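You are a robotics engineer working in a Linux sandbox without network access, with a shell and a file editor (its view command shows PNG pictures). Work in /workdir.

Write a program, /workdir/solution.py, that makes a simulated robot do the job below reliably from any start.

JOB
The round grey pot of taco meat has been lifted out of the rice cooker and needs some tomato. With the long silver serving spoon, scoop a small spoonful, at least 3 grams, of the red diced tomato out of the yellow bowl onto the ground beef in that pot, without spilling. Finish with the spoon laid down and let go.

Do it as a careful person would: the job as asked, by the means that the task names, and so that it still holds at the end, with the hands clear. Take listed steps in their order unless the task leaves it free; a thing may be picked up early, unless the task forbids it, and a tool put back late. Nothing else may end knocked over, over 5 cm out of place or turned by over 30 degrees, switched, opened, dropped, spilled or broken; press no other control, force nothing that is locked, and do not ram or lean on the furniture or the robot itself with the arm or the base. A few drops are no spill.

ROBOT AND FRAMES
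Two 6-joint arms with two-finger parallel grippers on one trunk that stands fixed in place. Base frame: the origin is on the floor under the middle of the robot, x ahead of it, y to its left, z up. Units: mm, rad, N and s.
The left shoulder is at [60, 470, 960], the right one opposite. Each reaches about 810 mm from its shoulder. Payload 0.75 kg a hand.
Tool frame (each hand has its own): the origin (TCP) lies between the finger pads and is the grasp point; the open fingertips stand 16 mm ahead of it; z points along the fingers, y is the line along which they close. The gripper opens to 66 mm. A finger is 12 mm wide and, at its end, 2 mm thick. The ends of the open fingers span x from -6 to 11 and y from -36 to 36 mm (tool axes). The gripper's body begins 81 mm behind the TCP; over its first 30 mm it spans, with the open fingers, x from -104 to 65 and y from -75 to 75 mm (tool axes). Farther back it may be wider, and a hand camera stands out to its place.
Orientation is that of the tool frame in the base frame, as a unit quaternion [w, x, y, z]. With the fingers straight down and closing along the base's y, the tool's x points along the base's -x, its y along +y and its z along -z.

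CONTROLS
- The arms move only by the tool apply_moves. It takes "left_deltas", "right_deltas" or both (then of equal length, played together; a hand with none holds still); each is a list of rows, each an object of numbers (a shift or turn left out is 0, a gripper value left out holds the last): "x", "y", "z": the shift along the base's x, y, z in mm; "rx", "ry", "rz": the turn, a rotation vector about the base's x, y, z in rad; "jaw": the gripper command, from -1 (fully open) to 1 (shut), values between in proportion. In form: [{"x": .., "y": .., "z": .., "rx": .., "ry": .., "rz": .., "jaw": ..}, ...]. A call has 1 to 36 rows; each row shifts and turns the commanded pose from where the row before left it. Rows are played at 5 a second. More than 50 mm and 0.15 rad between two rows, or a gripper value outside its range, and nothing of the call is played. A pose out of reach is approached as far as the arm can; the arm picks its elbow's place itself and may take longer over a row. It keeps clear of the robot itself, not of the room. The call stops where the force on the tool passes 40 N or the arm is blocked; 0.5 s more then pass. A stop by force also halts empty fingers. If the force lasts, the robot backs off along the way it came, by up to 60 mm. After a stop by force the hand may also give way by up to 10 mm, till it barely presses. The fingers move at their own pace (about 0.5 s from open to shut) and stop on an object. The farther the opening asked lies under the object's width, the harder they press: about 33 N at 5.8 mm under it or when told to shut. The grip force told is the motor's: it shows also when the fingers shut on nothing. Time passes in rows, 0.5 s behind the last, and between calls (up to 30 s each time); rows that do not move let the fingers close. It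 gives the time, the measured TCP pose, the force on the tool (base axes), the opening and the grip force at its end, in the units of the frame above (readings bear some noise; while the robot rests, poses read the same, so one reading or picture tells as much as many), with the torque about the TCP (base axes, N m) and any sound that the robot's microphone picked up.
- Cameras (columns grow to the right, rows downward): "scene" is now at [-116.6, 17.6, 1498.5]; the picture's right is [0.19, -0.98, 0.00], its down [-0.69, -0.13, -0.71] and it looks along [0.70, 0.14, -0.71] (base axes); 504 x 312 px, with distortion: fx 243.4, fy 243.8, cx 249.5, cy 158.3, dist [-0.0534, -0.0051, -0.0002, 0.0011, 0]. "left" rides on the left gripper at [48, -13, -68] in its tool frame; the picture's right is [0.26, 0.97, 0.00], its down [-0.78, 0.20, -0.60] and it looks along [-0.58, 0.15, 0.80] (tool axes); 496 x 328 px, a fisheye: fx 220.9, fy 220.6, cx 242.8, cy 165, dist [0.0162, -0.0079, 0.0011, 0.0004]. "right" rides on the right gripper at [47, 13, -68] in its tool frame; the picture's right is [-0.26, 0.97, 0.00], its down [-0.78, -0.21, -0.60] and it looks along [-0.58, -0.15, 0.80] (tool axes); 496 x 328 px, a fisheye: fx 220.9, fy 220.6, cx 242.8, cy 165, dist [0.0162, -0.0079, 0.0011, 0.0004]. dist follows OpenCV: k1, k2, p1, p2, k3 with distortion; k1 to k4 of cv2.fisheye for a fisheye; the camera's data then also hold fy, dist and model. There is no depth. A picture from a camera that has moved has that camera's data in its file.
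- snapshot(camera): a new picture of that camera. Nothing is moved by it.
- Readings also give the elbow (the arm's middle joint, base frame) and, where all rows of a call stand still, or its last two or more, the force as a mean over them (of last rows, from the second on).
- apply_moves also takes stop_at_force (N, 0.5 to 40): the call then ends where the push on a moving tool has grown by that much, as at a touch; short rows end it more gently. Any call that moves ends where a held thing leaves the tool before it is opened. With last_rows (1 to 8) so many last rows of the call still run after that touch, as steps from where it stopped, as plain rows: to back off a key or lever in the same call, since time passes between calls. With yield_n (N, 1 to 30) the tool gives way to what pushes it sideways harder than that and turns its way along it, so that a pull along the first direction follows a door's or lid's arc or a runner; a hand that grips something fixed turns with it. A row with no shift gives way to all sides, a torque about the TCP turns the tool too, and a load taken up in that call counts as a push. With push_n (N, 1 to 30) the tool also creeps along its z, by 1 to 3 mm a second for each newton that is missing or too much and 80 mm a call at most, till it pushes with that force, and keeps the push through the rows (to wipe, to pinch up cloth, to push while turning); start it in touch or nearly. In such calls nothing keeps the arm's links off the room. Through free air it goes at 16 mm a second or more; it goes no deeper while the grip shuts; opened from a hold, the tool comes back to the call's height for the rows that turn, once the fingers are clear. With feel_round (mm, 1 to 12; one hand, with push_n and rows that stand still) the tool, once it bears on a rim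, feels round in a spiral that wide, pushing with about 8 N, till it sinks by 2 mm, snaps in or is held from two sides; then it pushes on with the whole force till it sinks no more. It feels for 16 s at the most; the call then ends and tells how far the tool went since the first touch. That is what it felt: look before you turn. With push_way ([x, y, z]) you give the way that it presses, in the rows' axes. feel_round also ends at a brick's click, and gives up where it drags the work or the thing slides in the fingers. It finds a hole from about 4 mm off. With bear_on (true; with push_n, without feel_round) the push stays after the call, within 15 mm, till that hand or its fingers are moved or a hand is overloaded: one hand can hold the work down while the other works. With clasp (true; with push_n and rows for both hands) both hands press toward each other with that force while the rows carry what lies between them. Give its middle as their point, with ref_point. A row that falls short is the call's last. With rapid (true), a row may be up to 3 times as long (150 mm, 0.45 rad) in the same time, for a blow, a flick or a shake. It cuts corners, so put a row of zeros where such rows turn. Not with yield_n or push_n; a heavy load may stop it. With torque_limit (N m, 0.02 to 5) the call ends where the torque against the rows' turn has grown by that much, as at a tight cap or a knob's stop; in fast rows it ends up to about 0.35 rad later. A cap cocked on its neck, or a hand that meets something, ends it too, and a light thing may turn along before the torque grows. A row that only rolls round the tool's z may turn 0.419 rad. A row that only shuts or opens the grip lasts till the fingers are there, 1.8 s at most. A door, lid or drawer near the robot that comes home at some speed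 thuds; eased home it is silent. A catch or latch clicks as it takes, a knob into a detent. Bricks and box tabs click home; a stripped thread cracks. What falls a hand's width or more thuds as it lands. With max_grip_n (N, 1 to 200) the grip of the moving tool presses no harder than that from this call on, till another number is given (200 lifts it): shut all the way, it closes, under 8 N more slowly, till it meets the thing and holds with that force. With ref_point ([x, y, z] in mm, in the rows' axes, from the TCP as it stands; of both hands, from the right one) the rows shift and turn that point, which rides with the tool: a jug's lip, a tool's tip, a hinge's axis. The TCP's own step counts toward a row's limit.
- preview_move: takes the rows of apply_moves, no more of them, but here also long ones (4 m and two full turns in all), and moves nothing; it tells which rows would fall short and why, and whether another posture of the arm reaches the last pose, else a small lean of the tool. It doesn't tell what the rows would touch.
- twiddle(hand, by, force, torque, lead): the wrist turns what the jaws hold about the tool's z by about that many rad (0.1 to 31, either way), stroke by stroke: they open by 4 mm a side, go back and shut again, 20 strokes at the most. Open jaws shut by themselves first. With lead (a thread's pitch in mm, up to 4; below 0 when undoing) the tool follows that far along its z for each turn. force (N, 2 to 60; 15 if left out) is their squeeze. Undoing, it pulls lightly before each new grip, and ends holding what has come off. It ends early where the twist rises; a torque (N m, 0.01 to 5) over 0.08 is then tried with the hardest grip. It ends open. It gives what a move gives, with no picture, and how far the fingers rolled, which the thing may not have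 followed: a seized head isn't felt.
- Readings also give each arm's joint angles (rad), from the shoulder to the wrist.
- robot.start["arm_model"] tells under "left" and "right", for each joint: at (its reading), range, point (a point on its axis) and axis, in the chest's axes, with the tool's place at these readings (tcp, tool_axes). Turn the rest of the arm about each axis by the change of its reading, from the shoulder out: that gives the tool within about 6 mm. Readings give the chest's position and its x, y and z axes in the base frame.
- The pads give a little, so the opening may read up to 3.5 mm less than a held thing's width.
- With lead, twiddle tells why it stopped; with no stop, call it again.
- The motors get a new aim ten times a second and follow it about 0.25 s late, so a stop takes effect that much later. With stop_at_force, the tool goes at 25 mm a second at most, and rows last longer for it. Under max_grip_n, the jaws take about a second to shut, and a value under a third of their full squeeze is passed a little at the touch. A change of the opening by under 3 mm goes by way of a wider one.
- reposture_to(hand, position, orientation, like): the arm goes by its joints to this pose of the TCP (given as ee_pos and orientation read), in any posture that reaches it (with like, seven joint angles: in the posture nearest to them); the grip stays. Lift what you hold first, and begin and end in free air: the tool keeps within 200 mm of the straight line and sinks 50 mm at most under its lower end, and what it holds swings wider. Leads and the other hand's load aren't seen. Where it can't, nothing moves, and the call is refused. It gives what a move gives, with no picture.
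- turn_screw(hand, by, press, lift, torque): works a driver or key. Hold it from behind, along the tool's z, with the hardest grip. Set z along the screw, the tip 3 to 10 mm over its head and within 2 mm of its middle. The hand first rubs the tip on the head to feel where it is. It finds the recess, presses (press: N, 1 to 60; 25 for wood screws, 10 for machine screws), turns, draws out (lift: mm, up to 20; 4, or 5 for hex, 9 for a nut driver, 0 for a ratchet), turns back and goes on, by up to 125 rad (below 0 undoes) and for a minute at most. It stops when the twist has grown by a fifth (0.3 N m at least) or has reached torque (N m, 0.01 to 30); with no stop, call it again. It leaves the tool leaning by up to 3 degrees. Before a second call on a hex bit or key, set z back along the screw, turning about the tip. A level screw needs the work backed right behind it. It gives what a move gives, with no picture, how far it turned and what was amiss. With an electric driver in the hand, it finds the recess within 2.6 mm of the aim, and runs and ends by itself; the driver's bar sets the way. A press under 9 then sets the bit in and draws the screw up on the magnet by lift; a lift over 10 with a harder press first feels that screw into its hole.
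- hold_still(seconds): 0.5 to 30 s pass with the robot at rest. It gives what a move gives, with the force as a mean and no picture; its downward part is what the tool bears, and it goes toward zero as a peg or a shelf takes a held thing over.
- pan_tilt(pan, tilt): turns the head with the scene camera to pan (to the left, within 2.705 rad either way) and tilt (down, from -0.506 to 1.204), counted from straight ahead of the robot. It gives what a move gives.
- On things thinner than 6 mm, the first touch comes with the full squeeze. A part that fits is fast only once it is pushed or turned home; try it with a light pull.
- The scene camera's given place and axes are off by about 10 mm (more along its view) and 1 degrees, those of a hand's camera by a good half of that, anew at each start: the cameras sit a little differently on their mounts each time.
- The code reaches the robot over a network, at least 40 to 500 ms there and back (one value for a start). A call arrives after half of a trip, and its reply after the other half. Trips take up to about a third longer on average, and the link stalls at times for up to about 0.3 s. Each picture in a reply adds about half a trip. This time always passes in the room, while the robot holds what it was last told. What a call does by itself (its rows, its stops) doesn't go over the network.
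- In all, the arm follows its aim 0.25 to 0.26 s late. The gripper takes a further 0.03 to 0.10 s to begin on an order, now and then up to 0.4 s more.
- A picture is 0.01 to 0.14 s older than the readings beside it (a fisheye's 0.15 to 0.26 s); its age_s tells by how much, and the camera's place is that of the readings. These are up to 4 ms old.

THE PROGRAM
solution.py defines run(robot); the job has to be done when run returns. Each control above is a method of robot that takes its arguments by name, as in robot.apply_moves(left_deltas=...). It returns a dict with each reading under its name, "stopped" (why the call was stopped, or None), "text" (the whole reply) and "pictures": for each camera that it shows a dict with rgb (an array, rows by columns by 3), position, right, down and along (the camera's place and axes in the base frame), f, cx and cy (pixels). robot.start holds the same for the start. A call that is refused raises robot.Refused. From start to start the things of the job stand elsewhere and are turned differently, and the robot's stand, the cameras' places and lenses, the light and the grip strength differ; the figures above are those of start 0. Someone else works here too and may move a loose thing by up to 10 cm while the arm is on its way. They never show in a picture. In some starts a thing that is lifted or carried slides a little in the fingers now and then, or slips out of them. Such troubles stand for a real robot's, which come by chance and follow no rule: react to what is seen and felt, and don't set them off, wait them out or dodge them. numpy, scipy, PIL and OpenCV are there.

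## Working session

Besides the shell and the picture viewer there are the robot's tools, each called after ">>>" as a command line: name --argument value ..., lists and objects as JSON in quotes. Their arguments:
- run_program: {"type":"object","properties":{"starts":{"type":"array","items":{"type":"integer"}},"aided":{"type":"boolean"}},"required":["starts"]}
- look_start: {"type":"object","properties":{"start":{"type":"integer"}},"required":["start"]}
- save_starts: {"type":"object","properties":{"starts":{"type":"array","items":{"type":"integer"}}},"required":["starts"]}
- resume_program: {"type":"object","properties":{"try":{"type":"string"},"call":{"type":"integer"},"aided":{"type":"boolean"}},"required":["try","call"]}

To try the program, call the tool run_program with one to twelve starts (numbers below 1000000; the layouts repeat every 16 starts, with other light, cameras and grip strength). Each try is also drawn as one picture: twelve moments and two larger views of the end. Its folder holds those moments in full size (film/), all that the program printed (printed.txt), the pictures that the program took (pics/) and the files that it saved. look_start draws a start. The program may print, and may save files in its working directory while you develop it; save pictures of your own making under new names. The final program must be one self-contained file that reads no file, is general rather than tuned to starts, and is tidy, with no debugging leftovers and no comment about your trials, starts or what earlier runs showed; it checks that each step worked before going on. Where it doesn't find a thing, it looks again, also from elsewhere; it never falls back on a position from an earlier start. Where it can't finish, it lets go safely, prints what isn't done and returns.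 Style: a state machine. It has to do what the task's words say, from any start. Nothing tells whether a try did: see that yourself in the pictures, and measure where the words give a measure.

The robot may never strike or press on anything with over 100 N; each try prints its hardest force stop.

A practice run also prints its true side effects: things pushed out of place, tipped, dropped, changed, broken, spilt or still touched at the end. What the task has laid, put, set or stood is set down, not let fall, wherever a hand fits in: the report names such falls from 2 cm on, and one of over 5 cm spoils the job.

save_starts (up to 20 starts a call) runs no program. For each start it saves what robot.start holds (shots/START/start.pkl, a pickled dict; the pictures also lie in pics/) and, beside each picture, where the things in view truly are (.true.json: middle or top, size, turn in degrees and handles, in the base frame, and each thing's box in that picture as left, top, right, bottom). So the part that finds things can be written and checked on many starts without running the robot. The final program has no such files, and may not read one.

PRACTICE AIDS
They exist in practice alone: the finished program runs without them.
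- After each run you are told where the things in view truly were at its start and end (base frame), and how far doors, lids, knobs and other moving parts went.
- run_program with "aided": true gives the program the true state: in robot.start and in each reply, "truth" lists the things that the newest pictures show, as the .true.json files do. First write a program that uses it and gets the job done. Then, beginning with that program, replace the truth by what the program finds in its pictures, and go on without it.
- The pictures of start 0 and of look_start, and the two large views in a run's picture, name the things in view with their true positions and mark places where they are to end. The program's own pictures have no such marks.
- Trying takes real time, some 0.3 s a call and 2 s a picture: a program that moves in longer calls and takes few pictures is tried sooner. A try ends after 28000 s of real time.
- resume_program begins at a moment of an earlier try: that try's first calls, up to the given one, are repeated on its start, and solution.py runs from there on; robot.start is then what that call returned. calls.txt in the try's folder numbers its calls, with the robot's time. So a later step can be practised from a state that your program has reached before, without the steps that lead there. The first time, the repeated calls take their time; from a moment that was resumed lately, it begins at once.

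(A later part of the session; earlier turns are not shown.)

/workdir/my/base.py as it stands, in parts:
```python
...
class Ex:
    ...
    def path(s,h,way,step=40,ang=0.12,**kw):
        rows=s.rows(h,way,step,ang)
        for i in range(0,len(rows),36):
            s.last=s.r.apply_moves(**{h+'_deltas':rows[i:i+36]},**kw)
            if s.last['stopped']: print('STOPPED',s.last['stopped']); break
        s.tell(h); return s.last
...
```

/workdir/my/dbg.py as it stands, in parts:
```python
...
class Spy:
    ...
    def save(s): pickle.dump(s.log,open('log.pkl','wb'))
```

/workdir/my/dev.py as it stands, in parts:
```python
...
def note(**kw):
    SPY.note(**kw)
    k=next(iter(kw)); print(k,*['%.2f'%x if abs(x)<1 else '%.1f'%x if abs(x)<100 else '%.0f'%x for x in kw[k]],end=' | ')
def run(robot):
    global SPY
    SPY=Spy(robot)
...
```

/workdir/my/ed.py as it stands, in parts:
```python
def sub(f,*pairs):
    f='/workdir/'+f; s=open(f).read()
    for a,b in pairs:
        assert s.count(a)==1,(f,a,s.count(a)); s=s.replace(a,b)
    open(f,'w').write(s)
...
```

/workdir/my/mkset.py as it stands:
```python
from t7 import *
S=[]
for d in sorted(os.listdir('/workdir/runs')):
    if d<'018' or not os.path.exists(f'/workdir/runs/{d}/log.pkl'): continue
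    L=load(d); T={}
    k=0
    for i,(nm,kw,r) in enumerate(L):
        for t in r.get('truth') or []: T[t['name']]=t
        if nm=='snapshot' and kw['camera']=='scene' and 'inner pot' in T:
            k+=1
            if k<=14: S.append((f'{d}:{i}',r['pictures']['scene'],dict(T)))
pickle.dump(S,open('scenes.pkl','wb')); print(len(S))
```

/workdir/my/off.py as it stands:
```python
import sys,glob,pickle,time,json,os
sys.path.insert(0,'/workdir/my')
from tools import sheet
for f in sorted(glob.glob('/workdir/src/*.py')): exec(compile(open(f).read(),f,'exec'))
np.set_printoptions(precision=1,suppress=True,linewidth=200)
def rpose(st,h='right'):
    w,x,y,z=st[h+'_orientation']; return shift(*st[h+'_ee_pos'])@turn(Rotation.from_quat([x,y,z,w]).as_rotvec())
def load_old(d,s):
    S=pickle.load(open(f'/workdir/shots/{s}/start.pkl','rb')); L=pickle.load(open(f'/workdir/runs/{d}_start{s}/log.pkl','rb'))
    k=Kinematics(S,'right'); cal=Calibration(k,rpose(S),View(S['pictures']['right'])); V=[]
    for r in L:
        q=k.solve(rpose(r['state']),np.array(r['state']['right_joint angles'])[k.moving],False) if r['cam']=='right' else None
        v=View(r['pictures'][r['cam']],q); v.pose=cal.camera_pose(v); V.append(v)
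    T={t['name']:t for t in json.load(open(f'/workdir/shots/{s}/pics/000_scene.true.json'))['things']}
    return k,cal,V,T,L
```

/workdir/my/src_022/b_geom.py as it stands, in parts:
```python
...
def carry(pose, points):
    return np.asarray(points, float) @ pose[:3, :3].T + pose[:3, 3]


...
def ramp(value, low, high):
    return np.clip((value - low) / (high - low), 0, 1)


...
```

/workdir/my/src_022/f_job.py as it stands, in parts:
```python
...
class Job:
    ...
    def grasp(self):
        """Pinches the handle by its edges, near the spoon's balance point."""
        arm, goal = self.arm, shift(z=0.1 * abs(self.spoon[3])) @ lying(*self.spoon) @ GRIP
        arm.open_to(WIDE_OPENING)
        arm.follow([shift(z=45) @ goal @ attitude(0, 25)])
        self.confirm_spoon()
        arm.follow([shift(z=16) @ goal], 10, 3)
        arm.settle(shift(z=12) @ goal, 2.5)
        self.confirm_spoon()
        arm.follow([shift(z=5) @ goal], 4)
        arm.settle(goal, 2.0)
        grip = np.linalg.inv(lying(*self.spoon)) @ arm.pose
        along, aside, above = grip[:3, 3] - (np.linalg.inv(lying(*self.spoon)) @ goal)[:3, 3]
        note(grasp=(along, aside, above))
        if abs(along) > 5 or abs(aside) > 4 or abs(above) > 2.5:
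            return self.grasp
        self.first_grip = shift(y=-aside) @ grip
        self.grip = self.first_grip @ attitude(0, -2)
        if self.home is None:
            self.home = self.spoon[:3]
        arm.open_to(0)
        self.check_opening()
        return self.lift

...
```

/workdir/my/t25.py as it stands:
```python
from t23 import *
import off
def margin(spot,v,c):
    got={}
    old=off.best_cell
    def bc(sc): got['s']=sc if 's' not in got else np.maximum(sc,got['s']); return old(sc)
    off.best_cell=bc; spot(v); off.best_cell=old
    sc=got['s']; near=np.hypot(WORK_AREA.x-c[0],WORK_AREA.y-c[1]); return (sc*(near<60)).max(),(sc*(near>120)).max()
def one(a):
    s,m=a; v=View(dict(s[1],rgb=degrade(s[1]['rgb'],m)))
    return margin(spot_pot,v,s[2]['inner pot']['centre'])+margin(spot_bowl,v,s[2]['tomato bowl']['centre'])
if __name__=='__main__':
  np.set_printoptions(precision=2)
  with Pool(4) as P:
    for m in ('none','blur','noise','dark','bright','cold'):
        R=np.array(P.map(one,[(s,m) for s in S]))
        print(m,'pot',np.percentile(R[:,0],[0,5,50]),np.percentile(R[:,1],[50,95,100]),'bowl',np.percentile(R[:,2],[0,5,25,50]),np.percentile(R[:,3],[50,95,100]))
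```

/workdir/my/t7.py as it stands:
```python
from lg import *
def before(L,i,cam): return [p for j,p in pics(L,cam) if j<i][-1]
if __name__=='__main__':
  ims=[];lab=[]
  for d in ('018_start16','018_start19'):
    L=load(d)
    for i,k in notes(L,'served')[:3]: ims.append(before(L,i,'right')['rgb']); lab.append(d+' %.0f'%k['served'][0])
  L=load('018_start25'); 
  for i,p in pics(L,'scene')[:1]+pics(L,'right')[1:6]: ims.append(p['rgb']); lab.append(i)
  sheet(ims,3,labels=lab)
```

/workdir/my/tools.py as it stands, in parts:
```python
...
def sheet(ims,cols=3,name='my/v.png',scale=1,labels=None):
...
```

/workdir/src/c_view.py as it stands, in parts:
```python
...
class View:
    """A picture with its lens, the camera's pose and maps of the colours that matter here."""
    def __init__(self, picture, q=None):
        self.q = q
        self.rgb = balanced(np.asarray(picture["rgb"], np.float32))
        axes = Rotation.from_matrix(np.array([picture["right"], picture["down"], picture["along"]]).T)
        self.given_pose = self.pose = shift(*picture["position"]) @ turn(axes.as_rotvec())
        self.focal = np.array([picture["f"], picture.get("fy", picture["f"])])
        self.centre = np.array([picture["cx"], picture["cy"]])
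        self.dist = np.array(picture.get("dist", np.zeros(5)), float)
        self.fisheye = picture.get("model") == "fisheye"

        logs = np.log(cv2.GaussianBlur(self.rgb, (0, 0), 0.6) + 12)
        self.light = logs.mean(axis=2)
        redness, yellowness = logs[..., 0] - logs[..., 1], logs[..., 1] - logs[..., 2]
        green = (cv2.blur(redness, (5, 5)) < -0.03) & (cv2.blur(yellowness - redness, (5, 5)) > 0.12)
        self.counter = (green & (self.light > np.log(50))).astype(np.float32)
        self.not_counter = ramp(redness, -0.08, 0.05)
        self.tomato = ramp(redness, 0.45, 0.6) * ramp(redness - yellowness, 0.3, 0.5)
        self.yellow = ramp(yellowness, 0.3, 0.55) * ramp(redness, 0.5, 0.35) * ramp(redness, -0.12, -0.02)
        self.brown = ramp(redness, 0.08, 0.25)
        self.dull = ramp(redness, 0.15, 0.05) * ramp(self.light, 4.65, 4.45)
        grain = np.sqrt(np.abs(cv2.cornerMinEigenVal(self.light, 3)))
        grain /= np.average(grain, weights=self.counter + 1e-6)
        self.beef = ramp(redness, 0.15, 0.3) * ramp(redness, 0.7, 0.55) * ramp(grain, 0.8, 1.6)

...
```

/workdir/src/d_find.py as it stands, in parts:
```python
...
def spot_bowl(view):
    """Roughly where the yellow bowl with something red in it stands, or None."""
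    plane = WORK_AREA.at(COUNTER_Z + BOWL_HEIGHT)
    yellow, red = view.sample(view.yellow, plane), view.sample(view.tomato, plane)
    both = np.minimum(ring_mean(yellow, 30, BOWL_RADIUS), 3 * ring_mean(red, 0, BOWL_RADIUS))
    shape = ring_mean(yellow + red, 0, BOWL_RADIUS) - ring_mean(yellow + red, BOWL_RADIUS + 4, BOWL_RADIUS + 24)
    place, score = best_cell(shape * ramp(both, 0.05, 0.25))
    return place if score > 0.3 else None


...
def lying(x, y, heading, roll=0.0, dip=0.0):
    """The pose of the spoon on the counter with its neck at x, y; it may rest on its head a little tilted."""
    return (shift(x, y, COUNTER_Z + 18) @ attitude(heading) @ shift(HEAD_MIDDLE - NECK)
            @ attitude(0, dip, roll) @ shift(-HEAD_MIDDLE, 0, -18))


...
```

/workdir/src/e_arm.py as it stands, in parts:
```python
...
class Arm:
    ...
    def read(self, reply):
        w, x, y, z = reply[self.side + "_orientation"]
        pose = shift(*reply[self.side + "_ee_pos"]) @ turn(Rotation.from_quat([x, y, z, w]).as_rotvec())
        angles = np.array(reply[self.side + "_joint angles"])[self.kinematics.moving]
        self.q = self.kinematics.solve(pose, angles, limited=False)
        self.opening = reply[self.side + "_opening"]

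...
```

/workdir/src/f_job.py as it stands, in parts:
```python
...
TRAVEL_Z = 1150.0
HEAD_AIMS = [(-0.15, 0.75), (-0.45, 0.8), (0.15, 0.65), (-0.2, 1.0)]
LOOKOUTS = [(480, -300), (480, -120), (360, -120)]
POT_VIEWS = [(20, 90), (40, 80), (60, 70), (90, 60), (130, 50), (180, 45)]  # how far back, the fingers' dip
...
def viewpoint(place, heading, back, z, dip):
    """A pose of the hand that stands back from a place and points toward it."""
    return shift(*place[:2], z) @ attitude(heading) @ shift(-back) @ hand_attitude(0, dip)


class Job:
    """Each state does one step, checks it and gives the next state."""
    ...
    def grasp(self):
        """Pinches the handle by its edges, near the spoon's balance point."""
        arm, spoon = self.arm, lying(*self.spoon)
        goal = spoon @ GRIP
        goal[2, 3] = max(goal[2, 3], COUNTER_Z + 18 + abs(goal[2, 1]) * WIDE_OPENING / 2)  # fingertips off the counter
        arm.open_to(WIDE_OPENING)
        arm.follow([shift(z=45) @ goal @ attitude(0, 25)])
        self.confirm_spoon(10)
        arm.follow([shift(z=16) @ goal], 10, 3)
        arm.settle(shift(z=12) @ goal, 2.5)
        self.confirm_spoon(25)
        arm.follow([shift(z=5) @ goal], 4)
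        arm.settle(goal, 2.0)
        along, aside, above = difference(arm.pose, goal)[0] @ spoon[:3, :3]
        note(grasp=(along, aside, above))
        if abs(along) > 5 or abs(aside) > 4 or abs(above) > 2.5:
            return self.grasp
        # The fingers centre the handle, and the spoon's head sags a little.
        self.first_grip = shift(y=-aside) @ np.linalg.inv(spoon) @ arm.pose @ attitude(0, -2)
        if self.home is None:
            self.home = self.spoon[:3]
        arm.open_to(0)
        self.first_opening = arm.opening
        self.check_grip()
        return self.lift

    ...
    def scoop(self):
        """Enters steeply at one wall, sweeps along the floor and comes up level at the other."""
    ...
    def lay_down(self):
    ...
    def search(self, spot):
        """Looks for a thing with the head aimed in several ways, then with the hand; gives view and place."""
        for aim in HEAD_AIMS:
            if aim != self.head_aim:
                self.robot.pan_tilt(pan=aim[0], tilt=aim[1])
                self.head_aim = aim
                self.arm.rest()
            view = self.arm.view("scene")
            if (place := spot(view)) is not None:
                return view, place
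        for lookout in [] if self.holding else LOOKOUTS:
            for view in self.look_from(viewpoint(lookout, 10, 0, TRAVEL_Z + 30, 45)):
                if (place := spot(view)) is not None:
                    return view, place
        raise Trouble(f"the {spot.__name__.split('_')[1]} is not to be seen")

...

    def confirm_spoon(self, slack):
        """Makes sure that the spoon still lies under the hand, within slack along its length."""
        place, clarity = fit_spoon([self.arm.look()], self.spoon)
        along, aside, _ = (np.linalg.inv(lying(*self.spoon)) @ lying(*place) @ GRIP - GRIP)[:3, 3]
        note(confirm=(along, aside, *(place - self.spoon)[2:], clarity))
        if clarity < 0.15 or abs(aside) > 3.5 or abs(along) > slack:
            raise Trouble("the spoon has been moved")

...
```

>>> run_program --starts '[18,26,22,27,28,29,30,31]' --aided true

```text
start 18: the program ran to its end; ended at 137 s after 73 calls; force stops 0; side effects: none; picture: runs/028_start18/film.png
truly, at the start (base frame, mm): serving spoon middle [390.0, -143.0, 910.0], turned 0.0 degrees; tomato bowl middle [570.0, -180.0, 926.0], turned -90.0 degrees; inner pot middle [545.0, 43.0, 962.0], turned 5.0 degrees; linen drawer middle [496.0, -16.0, 742.0], slid to 0.0 (shut 0.0, open 340.0)
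truly, at the end (base frame, mm): serving spoon middle [390.0, -119.0, 910.0], turned -1.0 degrees; tomato bowl middle [568.0, -178.0, 926.0], turned -91.0 degrees; inner pot middle [545.0, 43.0, 962.0], turned 5.0 degrees; small bowl middle [620.0, 445.0, 920.0], turned -90.0 degrees
truly, parts that move: linen drawer slides from 0 (shut) to 340 (open) mm: 0 at the start, 0 to 0 on the way, 0 at the end; packet drawer slides from 0 (shut) to 340 (open) mm: 0 at the start, 0 to 0 on the way, 0 at the end; lid release button slides from 0 (shut) to 4 (open) mm: -0 at the start, -0 to -0 on the way, -0 at the end; cook button slides from 0 (shut) to 2 (open) mm: -0 at the start, -0 to -0 on the way, -0 at the end; warm button slides from 0 (shut) to 2 (open) mm: -0 at the start, -0 to -0 on the way, -0 at the end; black air fryer heat dial turns from 0 (shut) to 240 (open) degrees: 0 at the start, 0 to 0 on the way, 0 at the end; rice cooker lid turns from 0 (shut) to 91 (open) degrees: 91 at the start, 91 to 91 on the way, 91 at the end
survey 0.46 0.48 -1.5 -0.25 3.8 0.00 | confirm -2.0 0.14 0.38 0.00 0.00 0.42 | confirm -2.0 -0.11 -0.38 0.00 0.00 0.31 | grasp -1.3 0.30 -0.53 | tipping 30.0 0.00 | pot 0.00 1.2 | bowl -1.8 0.75 | load 8.2 | pot 0.00 1.2 | tipping 65.0 0.00 | pot 0.62 1.2 | load 0.00 | down -0.65 -0.36 0.95 | pot -0.25 0.62 | served 9.1 | Done: the tomato is on the beef and the spoon lies on the counter.

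start 26: the program ran to its end; ended at 137 s after 74 calls; force stops 0; side effects: none; picture: runs/028_start26/film.png
truly, at the start (base frame, mm): serving spoon middle [390.0, -143.0, 910.0], turned 0.0 degrees; tomato bowl middle [570.0, -180.0, 926.0], turned -90.0 degrees; inner pot middle [564.0, 47.0, 962.0], turned 180.0 degrees; small bowl middle [620.0, 445.0, 920.0], turned -90.0 degrees; taco shell middle [652.0, 573.0, 932.0], turned 4.0 degrees
truly, at the end (base frame, mm): serving spoon middle [388.0, -118.0, 910.0], turned 1.0 degrees; tomato bowl middle [570.0, -180.0, 926.0], turned -90.0 degrees; inner pot middle [564.0, 47.0, 962.0], turned 180.0 degrees; small bowl middle [620.0, 445.0, 920.0], turned -90.0 degrees; utensil drawer middle [496.0, 406.0, 742.0], slid to 0.0 (shut 0.0, open 340.0); taco shell middle [652.0, 573.0, 932.0], turned 4.0 degrees
truly, parts that move: utensil drawer slides from 0 (shut) to 340 (open) mm: 0 at the start, 0 to 0 on the way, 0 at the end; packet drawer slides from 0 (shut) to 340 (open) mm: 0 at the start, 0 to 0 on the way, 0 at the end; linen drawer slides from 0 (shut) to 340 (open) mm: 0 at the start, 0 to 0 on the way, 0 at the end; warm button slides from 0 (shut) to 2 (open) mm: -0 at the start, -0 to -0 on the way, -0 at the end; lid release button slides from 0 (shut) to 4 (open) mm: -0 at the start, -0 to -0 on the way, -0 at the end; rice cooker lid turns from 0 (shut) to 91 (open) degrees: 91 at the start, 91 to 91 on the way, 91 at the end; black air fryer heat dial turns from 0 (shut) to 240 (open) degrees: 0 at the start, 0 to 0 on the way, 0 at the end; cook button slides from 0 (shut) to 2 (open) mm: -0 at the start, -0 to -0 on the way, -0 at the end
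survey 0.67 0.41 -1.8 0.25 3.0 0.00 | confirm -2.2 1.4 -0.38 0.00 0.00 0.47 | confirm -16.0 0.28 0.00 0.00 0.00 0.24 | grasp 0.38 -0.26 -0.44 | tipping 30.0 0.00 | pot 0.00 0.00 | bowl -0.75 -0.25 | load 9.3 | pot 0.00 0.00 | tipping 65.0 0.00 | pot 1.5 0.62 | load 0.00 | down 0.65 -0.23 1.8 | pot 0.00 0.00 | served 8.7 | Done: the tomato is on the beef and the spoon lies on the counter.

start 22: the program ran to its end; ended at 155 s after 73 calls; force stops 0; side effects: none; picture: runs/028_start22/film.png
truly, at the start (base frame, mm): serving spoon middle [390.0, -193.0, 910.0], turned 0.0 degrees; tomato bowl middle [570.0, -230.0, 926.0], turned -90.0 degrees; inner pot middle [550.0, -30.0, 962.0], turned 172.0 degrees
truly, at the end (base frame, mm): serving spoon middle [389.0, -168.0, 910.0], turned 1.0 degrees; tomato bowl middle [570.0, -230.0, 926.0], turned -90.0 degrees; inner pot middle [550.0, -30.0, 962.0], turned 172.0 degrees; small bowl middle [620.0, 395.0, 920.0], turned -90.0 degrees; black air fryer plug middle [590.0, -688.0, 1062.0], turned 180.0 degrees; taco shell middle [652.0, 523.0, 932.0], turned 4.0 degrees
truly, parts that move: packet drawer slides from 0 (shut) to 340 (open) mm: 0 at the start, 0 to 0 on the way, 0 at the end; linen drawer slides from 0 (shut) to 340 (open) mm: 0 at the start, 0 to 0 on the way, 0 at the end; lid release button slides from 0 (shut) to 4 (open) mm: -0 at the start, -0 to -0 on the way, -0 at the end; cook button slides from 0 (shut) to 2 (open) mm: -0 at the start, -0 to -0 on the way, -0 at the end; warm button slides from 0 (shut) to 2 (open) mm: -0 at the start, -0 to -0 on the way, -0 at the end; black air fryer heat dial turns from 0 (shut) to 240 (open) degrees: 0 at the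 start, 0 to 0 on the way, 0 at the end; rice cooker lid turns from 0 (shut) to 91 (open) degrees: 91 at the start, 91 to 91 on the way, 91 at the end
survey 0.39 0.42 -2.5 0.75 2.2 -0.25 | confirm -3.0 0.43 0.38 0.00 0.00 0.45 | confirm 18.3 -3.3 3.0 0.00 0.00 0.27 | grasp -0.47 1.8 0.74 | tipping 30.0 0.00 | pot 0.00 0.00 | bowl -1.0 1.0 | load 13.2 | pot 0.00 0.62 | tipping 65.0 0.00 | pot 0.62 -1.2 | load 0.00 | down 0.96 -0.03 2.8 | pot 0.00 0.00 | served 10.2 | Done: the tomato is on the beef and the spoon lies on the counter.

start 27: the program ran to its end; ended at 135 s after 76 calls; force stops 0; side effects: none; picture: runs/028_start27/film.png
truly, at the start (base frame, mm): serving spoon middle [440.0, -193.0, 910.0], turned 0.0 degrees; tomato bowl middle [620.0, -230.0, 926.0], turned -90.0 degrees; inner pot middle [602.0, 6.0, 962.0], turned -84.0 degrees; small bowl middle [670.0, 395.0, 920.0], turned -90.0 degrees
truly, at the end (base frame, mm): serving spoon middle [437.0, -169.0, 910.0], turned 0.0 degrees; tomato bowl middle [619.0, -229.0, 926.0], turned -90.0 degrees; inner pot middle [602.0, 6.0, 962.0], turned -84.0 degrees; small bowl middle [670.0, 395.0, 920.0], turned -90.0 degrees
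truly, parts that move: packet drawer slides from 0 (shut) to 340 (open) mm: 0 at the start, 0 to 0 on the way, 0 at the end; linen drawer slides from 0 (shut) to 340 (open) mm: 0 at the start, 0 to 0 on the way, 0 at the end; lid release button slides from 0 (shut) to 4 (open) mm: -0 at the start, -0 to -0 on the way, -0 at the end; cook button slides from 0 (shut) to 2 (open) mm: -0 at the start, -0 to -0 on the way, -0 at the end; warm button slides from 0 (shut) to 2 (open) mm: -0 at the start, -0 to -0 on the way, -0 at the end; black air fryer heat dial turns from 0 (shut) to 240 (open) degrees: 0 at the start, 0 to 0 on the way, 0 at the end; rice cooker lid turns from 0 (shut) to 91 (open) degrees: 91 at the start, 91 to 91 on the way, 91 at the end
survey 0.62 0.47 -2.0 1.0 1.8 0.00 | confirm -2.2 -0.11 1.1 0.00 0.00 0.40 | confirm 2.0 -0.25 0.75 0.00 0.00 0.32 | grasp 0.53 -0.20 0.50 | tipping 30.0 0.00 | pot 0.00 0.00 | bowl -0.75 0.00 | load 7.6 | pot 0.00 0.00 | tipping 65.0 0.00 | pot 1.2 0.62 | load 0.00 | down -1.5 0.23 3.0 | pot 0.00 0.00 | served 9.2 | Done: the tomato is on the beef and the spoon lies on the counter.

start 28: the program ran to its end; ended at 156 s after 73 calls; force stops 0; side effects: none; picture: runs/028_start28/film.png
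truly, at the start (base frame, mm): serving spoon middle [440.0, -143.0, 910.0], turned 0.0 degrees; tomato bowl middle [620.0, -180.0, 926.0], turned -90.0 degrees; inner pot middle [598.0, 48.0, 962.0], turned -173.0 degrees
truly, at the end (base frame, mm): serving spoon middle [439.0, -118.0, 910.0], turned 1.0 degrees; tomato bowl middle [619.0, -178.0, 926.0], turned -90.0 degrees; inner pot middle [598.0, 48.0, 962.0], turned -173.0 degrees; small bowl middle [670.0, 445.0, 920.0], turned -90.0 degrees
truly, parts that move: packet drawer slides from 0 (shut) to 340 (open) mm: 0 at the start, 0 to 0 on the way, 0 at the end; linen drawer slides from 0 (shut) to 340 (open) mm: 0 at the start, 0 to 0 on the way, 0 at the end; lid release button slides from 0 (shut) to 4 (open) mm: -0 at the start, -0 to -0 on the way, -0 at the end; rice cooker lid turns from 0 (shut) to 91 (open) degrees: 91 at the start, 91 to 91 on the way, 91 at the end; cook button slides from 0 (shut) to 2 (open) mm: -0 at the start, -0 to -0 on the way, -0 at the end; warm button slides from 0 (shut) to 2 (open) mm: -0 at the start, -0 to -0 on the way, -0 at the end; black air fryer heat dial turns from 0 (shut) to 240 (open) degrees: 0 at the start, 0 to 0 on the way, 0 at the end
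survey 0.48 0.43 -3.2 1.0 1.0 -0.38 | confirm 2.0 1.7 -1.2 0.00 0.00 0.40 | confirm 3.3 -0.25 -0.25 0.00 0.00 0.34 | grasp -0.89 -1.2 0.46 | tipping 30.0 0.00 | pot 0.00 0.00 | bowl -0.50 0.75 | load 6.1 | pot 0.62 -1.9 | tipping 65.0 0.00 | pot 0.62 -1.2 | load 0.00 | down 0.48 0.24 2.4 | pot 0.38 0.00 | served 7.9 | Done: the tomato is on the beef and the spoon lies on the counter.

start 29: the program ran to its end; ended at 147 s after 76 calls; force stops 0; side effects: none; picture: runs/028_start29/film.png
truly, at the start (base frame, mm): serving spoon middle [340.0, -143.0, 910.0], turned 0.0 degrees; tomato bowl middle [520.0, -180.0, 926.0], turned -90.0 degrees; inner pot middle [510.0, 31.0, 962.0], turned 89.0 degrees; lid release button middle [685.0, 30.0, 1028.0], slid to -0.0 (shut 0.0, open 4.0); linen drawer middle [446.0, -16.0, 742.0], slid to 0.0 (shut 0.0, open 340.0); cook button middle [710.0, -121.0, 963.0], slid to -0.0 (shut 0.0, open 2.0)
truly, at the end (base frame, mm): serving spoon middle [340.0, -121.0, 910.0], turned 0.0 degrees; tomato bowl middle [519.0, -178.0, 926.0], turned -90.0 degrees; inner pot middle [510.0, 31.0, 962.0], turned 89.0 degrees; small bowl middle [570.0, 445.0, 920.0], turned -90.0 degrees; taco shell middle [602.0, 573.0, 932.0], turned 4.0 degrees; cooking spoon middle [655.0, -365.0, 915.0], turned 68.0 degrees; utensil drawer middle [446.0, 406.0, 742.0], slid to 0.0 (shut 0.0, open 340.0)
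truly, parts that move: lid release button slides from 0 (shut) to 4 (open) mm: -0 at the start, -0 to -0 on the way, -0 at the end; linen drawer slides from 0 (shut) to 340 (open) mm: 0 at the start, 0 to 0 on the way, 0 at the end; cook button slides from 0 (shut) to 2 (open) mm: -0 at the start, -0 to -0 on the way, -0 at the end; utensil drawer slides from 0 (shut) to 340 (open) mm: 0 at the start, 0 to 0 on the way, 0 at the end; packet drawer slides from 0 (shut) to 340 (open) mm: 0 at the start, 0 to 0 on the way, 0 at the end; warm button slides from 0 (shut) to 2 (open) mm: -0 at the start, -0 to -0 on the way, -0 at the end; rice cooker lid turns from 0 (shut) to 91 (open) degrees: 91 at the start, 91 to 91 on the way, 91 at the end; black air fryer heat dial turns from 0 (shut) to 240 (open) degrees: 0 at the start, 0 to 0 on the way, 0 at the end
survey 0.39 0.46 -1.8 0.50 1.8 -0.12 | confirm -2.5 0.74 0.25 0.00 0.00 0.41 | confirm -4.2 0.11 -0.12 0.00 0.00 0.30 | grasp -0.35 1.1 -1.3 | tipping 30.0 0.00 | pot 0.00 0.00 | bowl -0.75 0.75 | load 14.4 | pot 0.00 0.00 | tipping 65.0 0.00 | pot 0.25 1.6 | load 0.00 | down 0.83 -0.52 3.5 | pot 0.00 0.00 | served 11.3 | Done: the tomato is on the beef and the spoon lies on the counter.

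start 30: the program ran to its end; ended at 146 s after 74 calls; force stops 0; side effects: none; picture: runs/028_start30/film.png
truly, at the start (base frame, mm): serving spoon middle [440.0, -143.0, 910.0], turned 0.0 degrees; tomato bowl middle [620.0, -180.0, 926.0], turned -90.0 degrees; inner pot middle [596.0, 29.0, 962.0], turned -80.0 degrees
truly, at the end (base frame, mm): serving spoon middle [441.0, -117.0, 910.0], turned 0.0 degrees; tomato bowl middle [620.0, -180.0, 926.0], turned -90.0 degrees; inner pot middle [596.0, 29.0, 962.0], turned -80.0 degrees; small bowl middle [670.0, 445.0, 920.0], turned -90.0 degrees
truly, parts that move: linen drawer slides from 0 (shut) to 340 (open) mm: 0 at the start, 0 to 0 on the way, 0 at the end; packet drawer slides from 0 (shut) to 340 (open) mm: 0 at the start, 0 to 0 on the way, 0 at the end; lid release button slides from 0 (shut) to 4 (open) mm: -0 at the start, -0 to -0 on the way, -0 at the end; cook button slides from 0 (shut) to 2 (open) mm: -0 at the start, -0 to -0 on the way, -0 at the end; warm button slides from 0 (shut) to 2 (open) mm: -0 at the start, -0 to -0 on the way, -0 at the end; rice cooker lid turns from 0 (shut) to 91 (open) degrees: 91 at the start, 91 to 91 on the way, 91 at the end
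survey 0.46 0.46 -3.2 0.25 1.0 -0.25 | confirm -1.5 0.91 -0.12 0.00 0.00 0.43 | confirm -11.0 0.39 -0.12 0.00 0.00 0.33 | grasp -0.22 -0.44 -0.56 | tipping 30.0 0.00 | pot 0.00 0.00 | bowl 0.25 0.00 | load 7.0 | pot 0.00 0.00 | tipping 65.0 0.00 | pot 1.2 0.62 | load 0.00 | down 1.5 -0.70 1.9 | pot -0.25 0.00 | served 8.5 | Done: the tomato is on the beef and the spoon lies on the counter.

start 31: the program ran to its end; ended at 153 s after 73 calls; force stops 0; side effects: none; picture: runs/028_start31/film.png
truly, at the start (base frame, mm): serving spoon middle [390.0, -193.0, 910.0], turned 0.0 degrees; tomato bowl middle [570.0, -230.0, 926.0], turned -90.0 degrees; inner pot middle [561.0, -33.0, 962.0], turned 2.0 degrees; small bowl middle [620.0, 395.0, 920.0], turned -90.0 degrees; taco shell middle [652.0, 523.0, 932.0], turned 4.0 degrees; taco shell middle [652.0, 595.0, 932.0], turned 1.0 degrees; taco platter middle [652.0, 595.0, 907.0], turned -89.0 degrees; taco shell middle [652.0, 667.0, 932.0], turned -2.0 degrees; utensil drawer middle [496.0, 356.0, 742.0], slid to 0.0 (shut 0.0, open 340.0); cooking spoon middle [705.0, -415.0, 915.0], turned 68.0 degrees
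truly, at the end (base frame, mm): serving spoon middle [387.0, -166.0, 910.0], turned 0.0 degrees; tomato bowl middle [570.0, -230.0, 926.0], turned -90.0 degrees; inner pot middle [561.0, -33.0, 962.0], turned 2.0 degrees; small bowl middle [620.0, 395.0, 920.0], turned -90.0 degrees; black air fryer plug middle [590.0, -688.0, 1062.0], turned -180.0 degrees; taco shell middle [652.0, 523.0, 932.0], turned 4.0 degrees
truly, parts that move: utensil drawer slides from 0 (shut) to 340 (open) mm: 0 at the start, 0 to 0 on the way, 0 at the end; packet drawer slides from 0 (shut) to 340 (open) mm: 0 at the start, 0 to 0 on the way, 0 at the end; linen drawer slides from 0 (shut) to 340 (open) mm: 0 at the start, 0 to 0 on the way, 0 at the end; lid release button slides from 0 (shut) to 4 (open) mm: -0 at the start, -0 to -0 on the way, -0 at the end; cook button slides from 0 (shut) to 2 (open) mm: -0 at the start, -0 to -0 on the way, -0 at the end; warm button slides from 0 (shut) to 2 (open) mm: -0 at the start, -0 to -0 on the way, -0 at the end; black air fryer heat dial turns from 0 (shut) to 240 (open) degrees: 0 at the start, 0 to 0 on the way, 0 at the end; rice cooker lid turns from 0 (shut) to 91 (open) degrees: 91 at the start, 91 to 91 on the way, 91 at the end
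survey 0.53 0.44 -1.2 -0.25 3.8 0.00 | confirm -4.2 1.1 0.50 0.00 0.00 0.42 | confirm -5.0 -0.05 0.12 0.00 0.00 0.31 | grasp -0.39 0.67 -0.78 | tipping 30.0 0.00 | pot 0.00 0.00 | bowl -0.50 0.50 | load 9.4 | pot 0.00 0.00 | tipping 65.0 0.00 | pot 0.25 0.00 | load 0.00 | down -1.8 1.9 1.3 | pot 0.12 0.00 | served 7.7 | Done: the tomato is on the beef and the spoon lies on the counter.
```

```bash
cd /workdir && rm -rf my/src_028 && cp -r src my/src_028; cd my; python t30.py $(cd ../runs; ls -d 028*)
```

```text
(no output)
```

View /workdir/my/v.png

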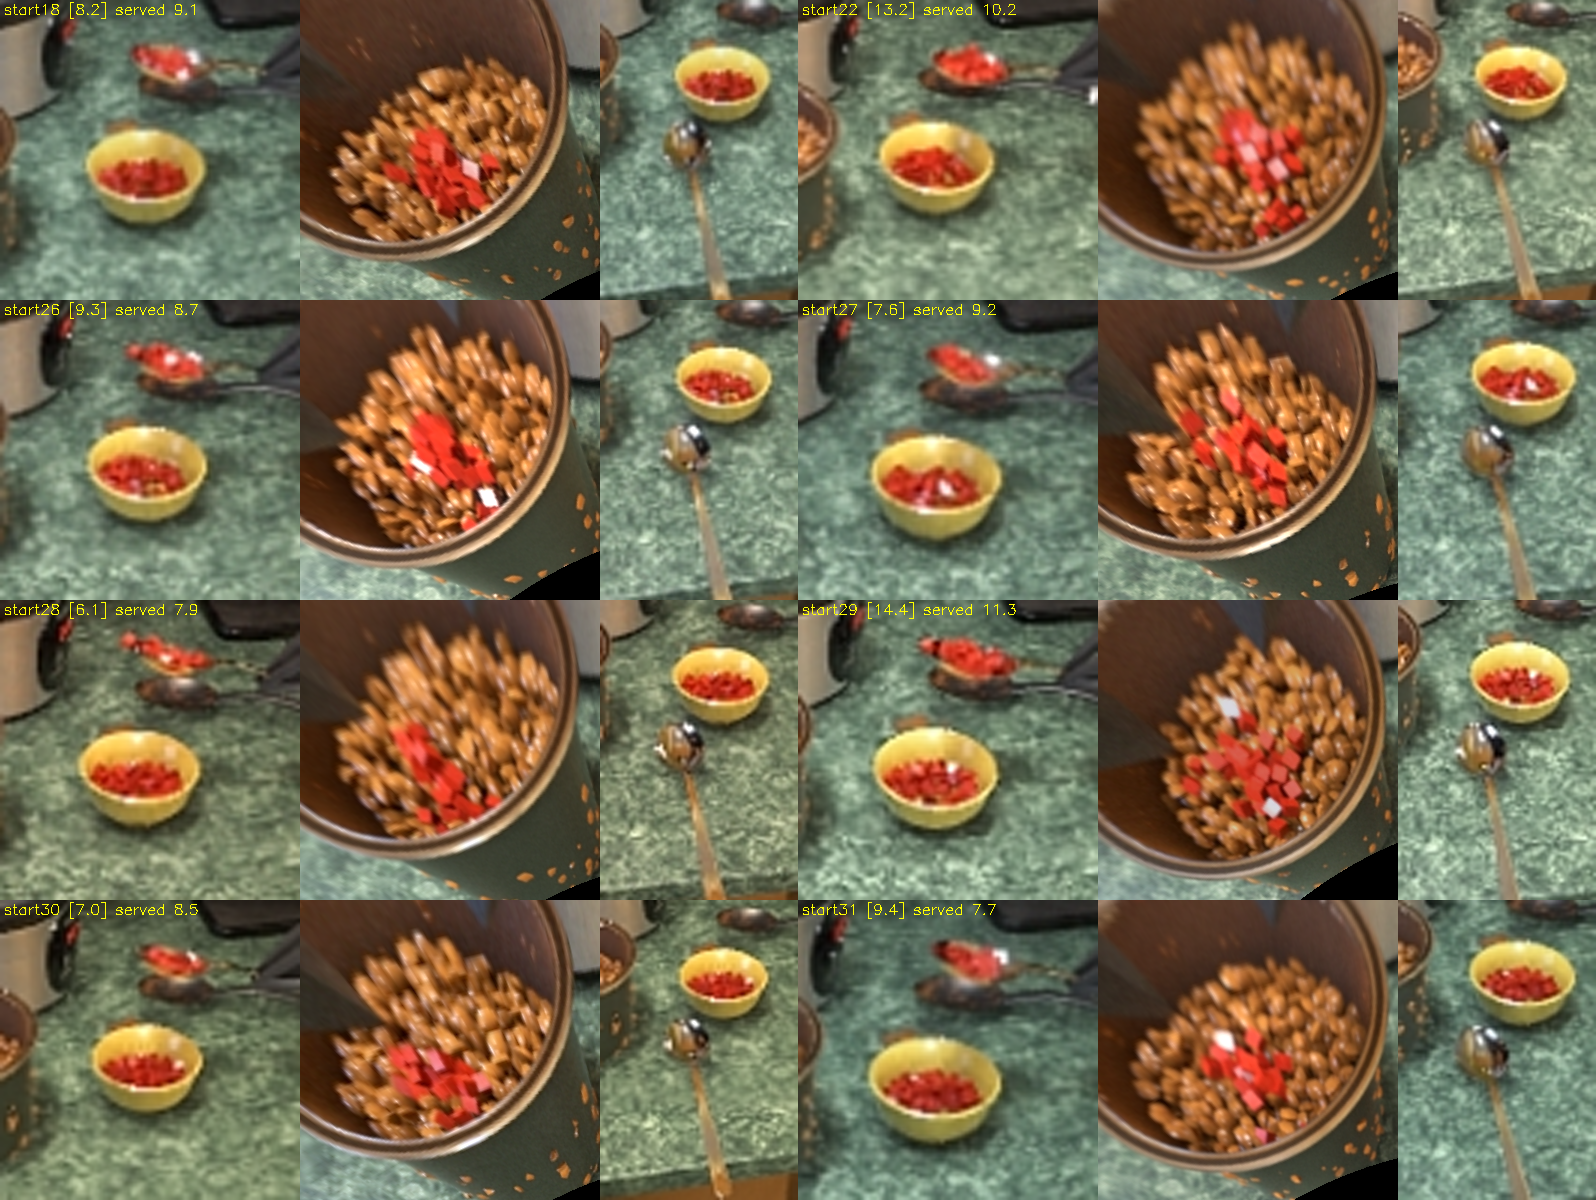

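```bash
cd /workdir/my && python mkset.py && cat > t32.py <<'E'
from t25 import *
def two(s):
    v=View(s[1]); return margin(spot_bowl,v,s[2]['tomato bowl']['centre']),spot_bowl(v)
if __name__=='__main__':
  with Pool(4) as P: R=P.map(two,S)
  o=sorted(range(len(S)),key=lambda i:-R[i][0][1])
  ims=[];lab=[]
  for i in o[:3]+[i for i in sorted(range(len(S)),key=lambda i:R[i][0][0]) if R[i][0][0]>0.25][:3]:
    print(S[i][0],np.round(R[i][0],2).tolist(),R[i][1],S[i][2]['tomato bowl']['centre']); 
  for i in o[:1]:
    v=View(S[i][1]); ims+=[S[i][1]['rgb'],(np.dstack([v.tomato,v.yellow,0*v.yellow])*255).astype(np.uint8)]
  sheet(ims,2)
E
python t32.py
```

```text
305
028_start29:84 [0.5299999713897705, 0.33000001311302185] [ 548. -184.] [519.0, -178.0, 926.0]
018_start16:107 [0.5199999809265137, 0.3199999928474426] [ 648. -196.] [619.0, -179.0, 926.0]
022_start19:88 [0.5600000023841858, 0.3199999928474426] [ 508. -168.] [518.0, -178.0, 926.0]
023_start21:65 [0.38999998569488525, 0.05999999865889549] [ 568. -176.] [620.0, -180.0, 926.0]
028_start26:65 [0.4000000059604645, 0.14000000059604645] [ 624. -184.] [570.0, -180.0, 926.0]
018_start16:91 [0.41999998688697815, 0.12999999523162842] [ 652. -192.] [619.0, -179.0, 926.0]
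```

View /workdir/my/v.png

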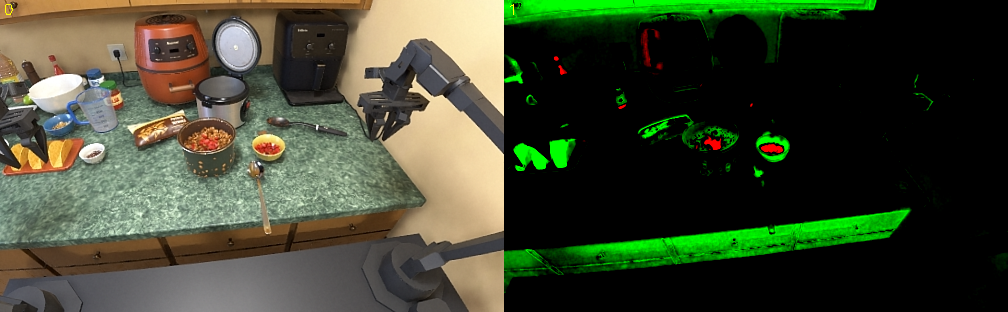

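```bash
cd /workdir && cat > my/e_tmp.py <<'E'
import sys; sys.path.insert(0,'/workdir/my')
from ed import *
sub('src/c_view.py',('ramp(redness, 0.5, 0.35) * ramp(redness, -0.12','ramp(redness, 0.42, 0.3) * ramp(redness, -0.12'))
sub('src/d_find.py',('ramp(both, 0.05, 0.25))\n    return place if score > 0.3','ramp(both, 0.1, 0.3))\n    return place if score > 0.25'))
sub('src/f_job.py',
('LOOKOUTS = [(480, -300), (480, -120), (360, -120)]','LOOKOUTS = [(330, -300), (280, -130), (400, -130)]'),
('viewpoint(lookout, 10, 0, TRAVEL_Z + 30, 45)','viewpoint(lookout, 20, 0, TRAVEL_Z, 90)'),
('self.confirm_spoon(25)','self.confirm_spoon()'),('self.confirm_spoon(10)','self.confirm_spoon(slack=10)'),
('def confirm_spoon(self, slack):','def confirm_spoon(self, slack=np.inf):'),('abs(aside) > 3.5 or','abs(aside) > 5 or'))
E
python my/e_tmp.py; cd my; python t25.py; cat > inj1.py <<'E'


CASES=[[(-75,0,0),(0,-95,20),(60,-70,-25)],[(-60,70,-15),(-40,-60,35),(20,55,12)],[(-90,10,5),(-30,90,25),(85,-95,0)],[(-50,-80,-35),(30,50,-5),(-85,-30,-12)]]
def run(robot):
    global SPY
    SPY=Spy(robot); job=Job(SPY)
    T={t['name']:t['centre'] for t in robot.start['truth']}
    cases=CASES[{(340,-143):0,(390,-143):1,(440,-143):2}.get((round(T['serving spoon'][0]),round(T['serving spoon'][1])),3)]
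    first=[]; scoop=Job.scoop
    def fake(self):
        if not cases: return scoop(self)
        if not first: first.append(self.home.copy())
        c=cases.pop(0); print('\nCASE',c)
        mid=carry(lying(*first[0]),[134,0,0])[:2]+c[:2]; h=first[0][2]+c[2]
        self.home=np.r_[mid+53*np.array([np.cos(np.radians(h)),np.sin(np.radians(h))]),h]; self.visits.clear()
        nxt=self.lay_down(); self.home=None; return nxt
    Job.scoop=fake
    try: job.run()
    finally: SPY.save()
E
cd ..; python - <<'E'
s=open('/workdir/my/dev.py').read()
s=s.replace("k=next(iter(kw)); print(","k=next(iter(kw))\n    if k=='tipping' and kw[k] in((30,0),(65,0)) or k in('pot','bowl') and np.hypot(*kw[k])<3: return\n    print(")
open('/workdir/my/dev.py','w').write(s)
E
sed -i 's/note(confirm=(along, aside, \*(place - self.spoon)\[2:\], clarity))/note(confirm=(along, aside, clarity))/' src/f_job.py; ./mk.sh my/inj1.py
```

```text
none pot [0.67 0.7  0.77] [0.   0.07 0.11] bowl [0.   0.   0.47 0.5 ] [0.   0.   0.02]
blur pot [0.63 0.68 0.76] [0.   0.05 0.1 ] bowl [0.   0.   0.45 0.47] [ 0.   -0.    0.01]
noise pot [0.65 0.68 0.74] [0.   0.05 0.07] bowl [0.   0.   0.46 0.49] [0.   0.   0.05]
dark pot [0.66 0.69 0.75] [0.   0.06 0.09] bowl [0.   0.   0.47 0.49] [0.   0.   0.03]
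bright pot [0.61 0.71 0.78] [0.   0.07 0.1 ] bowl [0.   0.   0.47 0.5 ] [0.   0.05 0.32]
cold pot [0.67 0.7  0.77] [0.   0.07 0.11] bowl [0.   0.   0.47 0.5 ] [0.   0.   0.02]
997 solution.py
```

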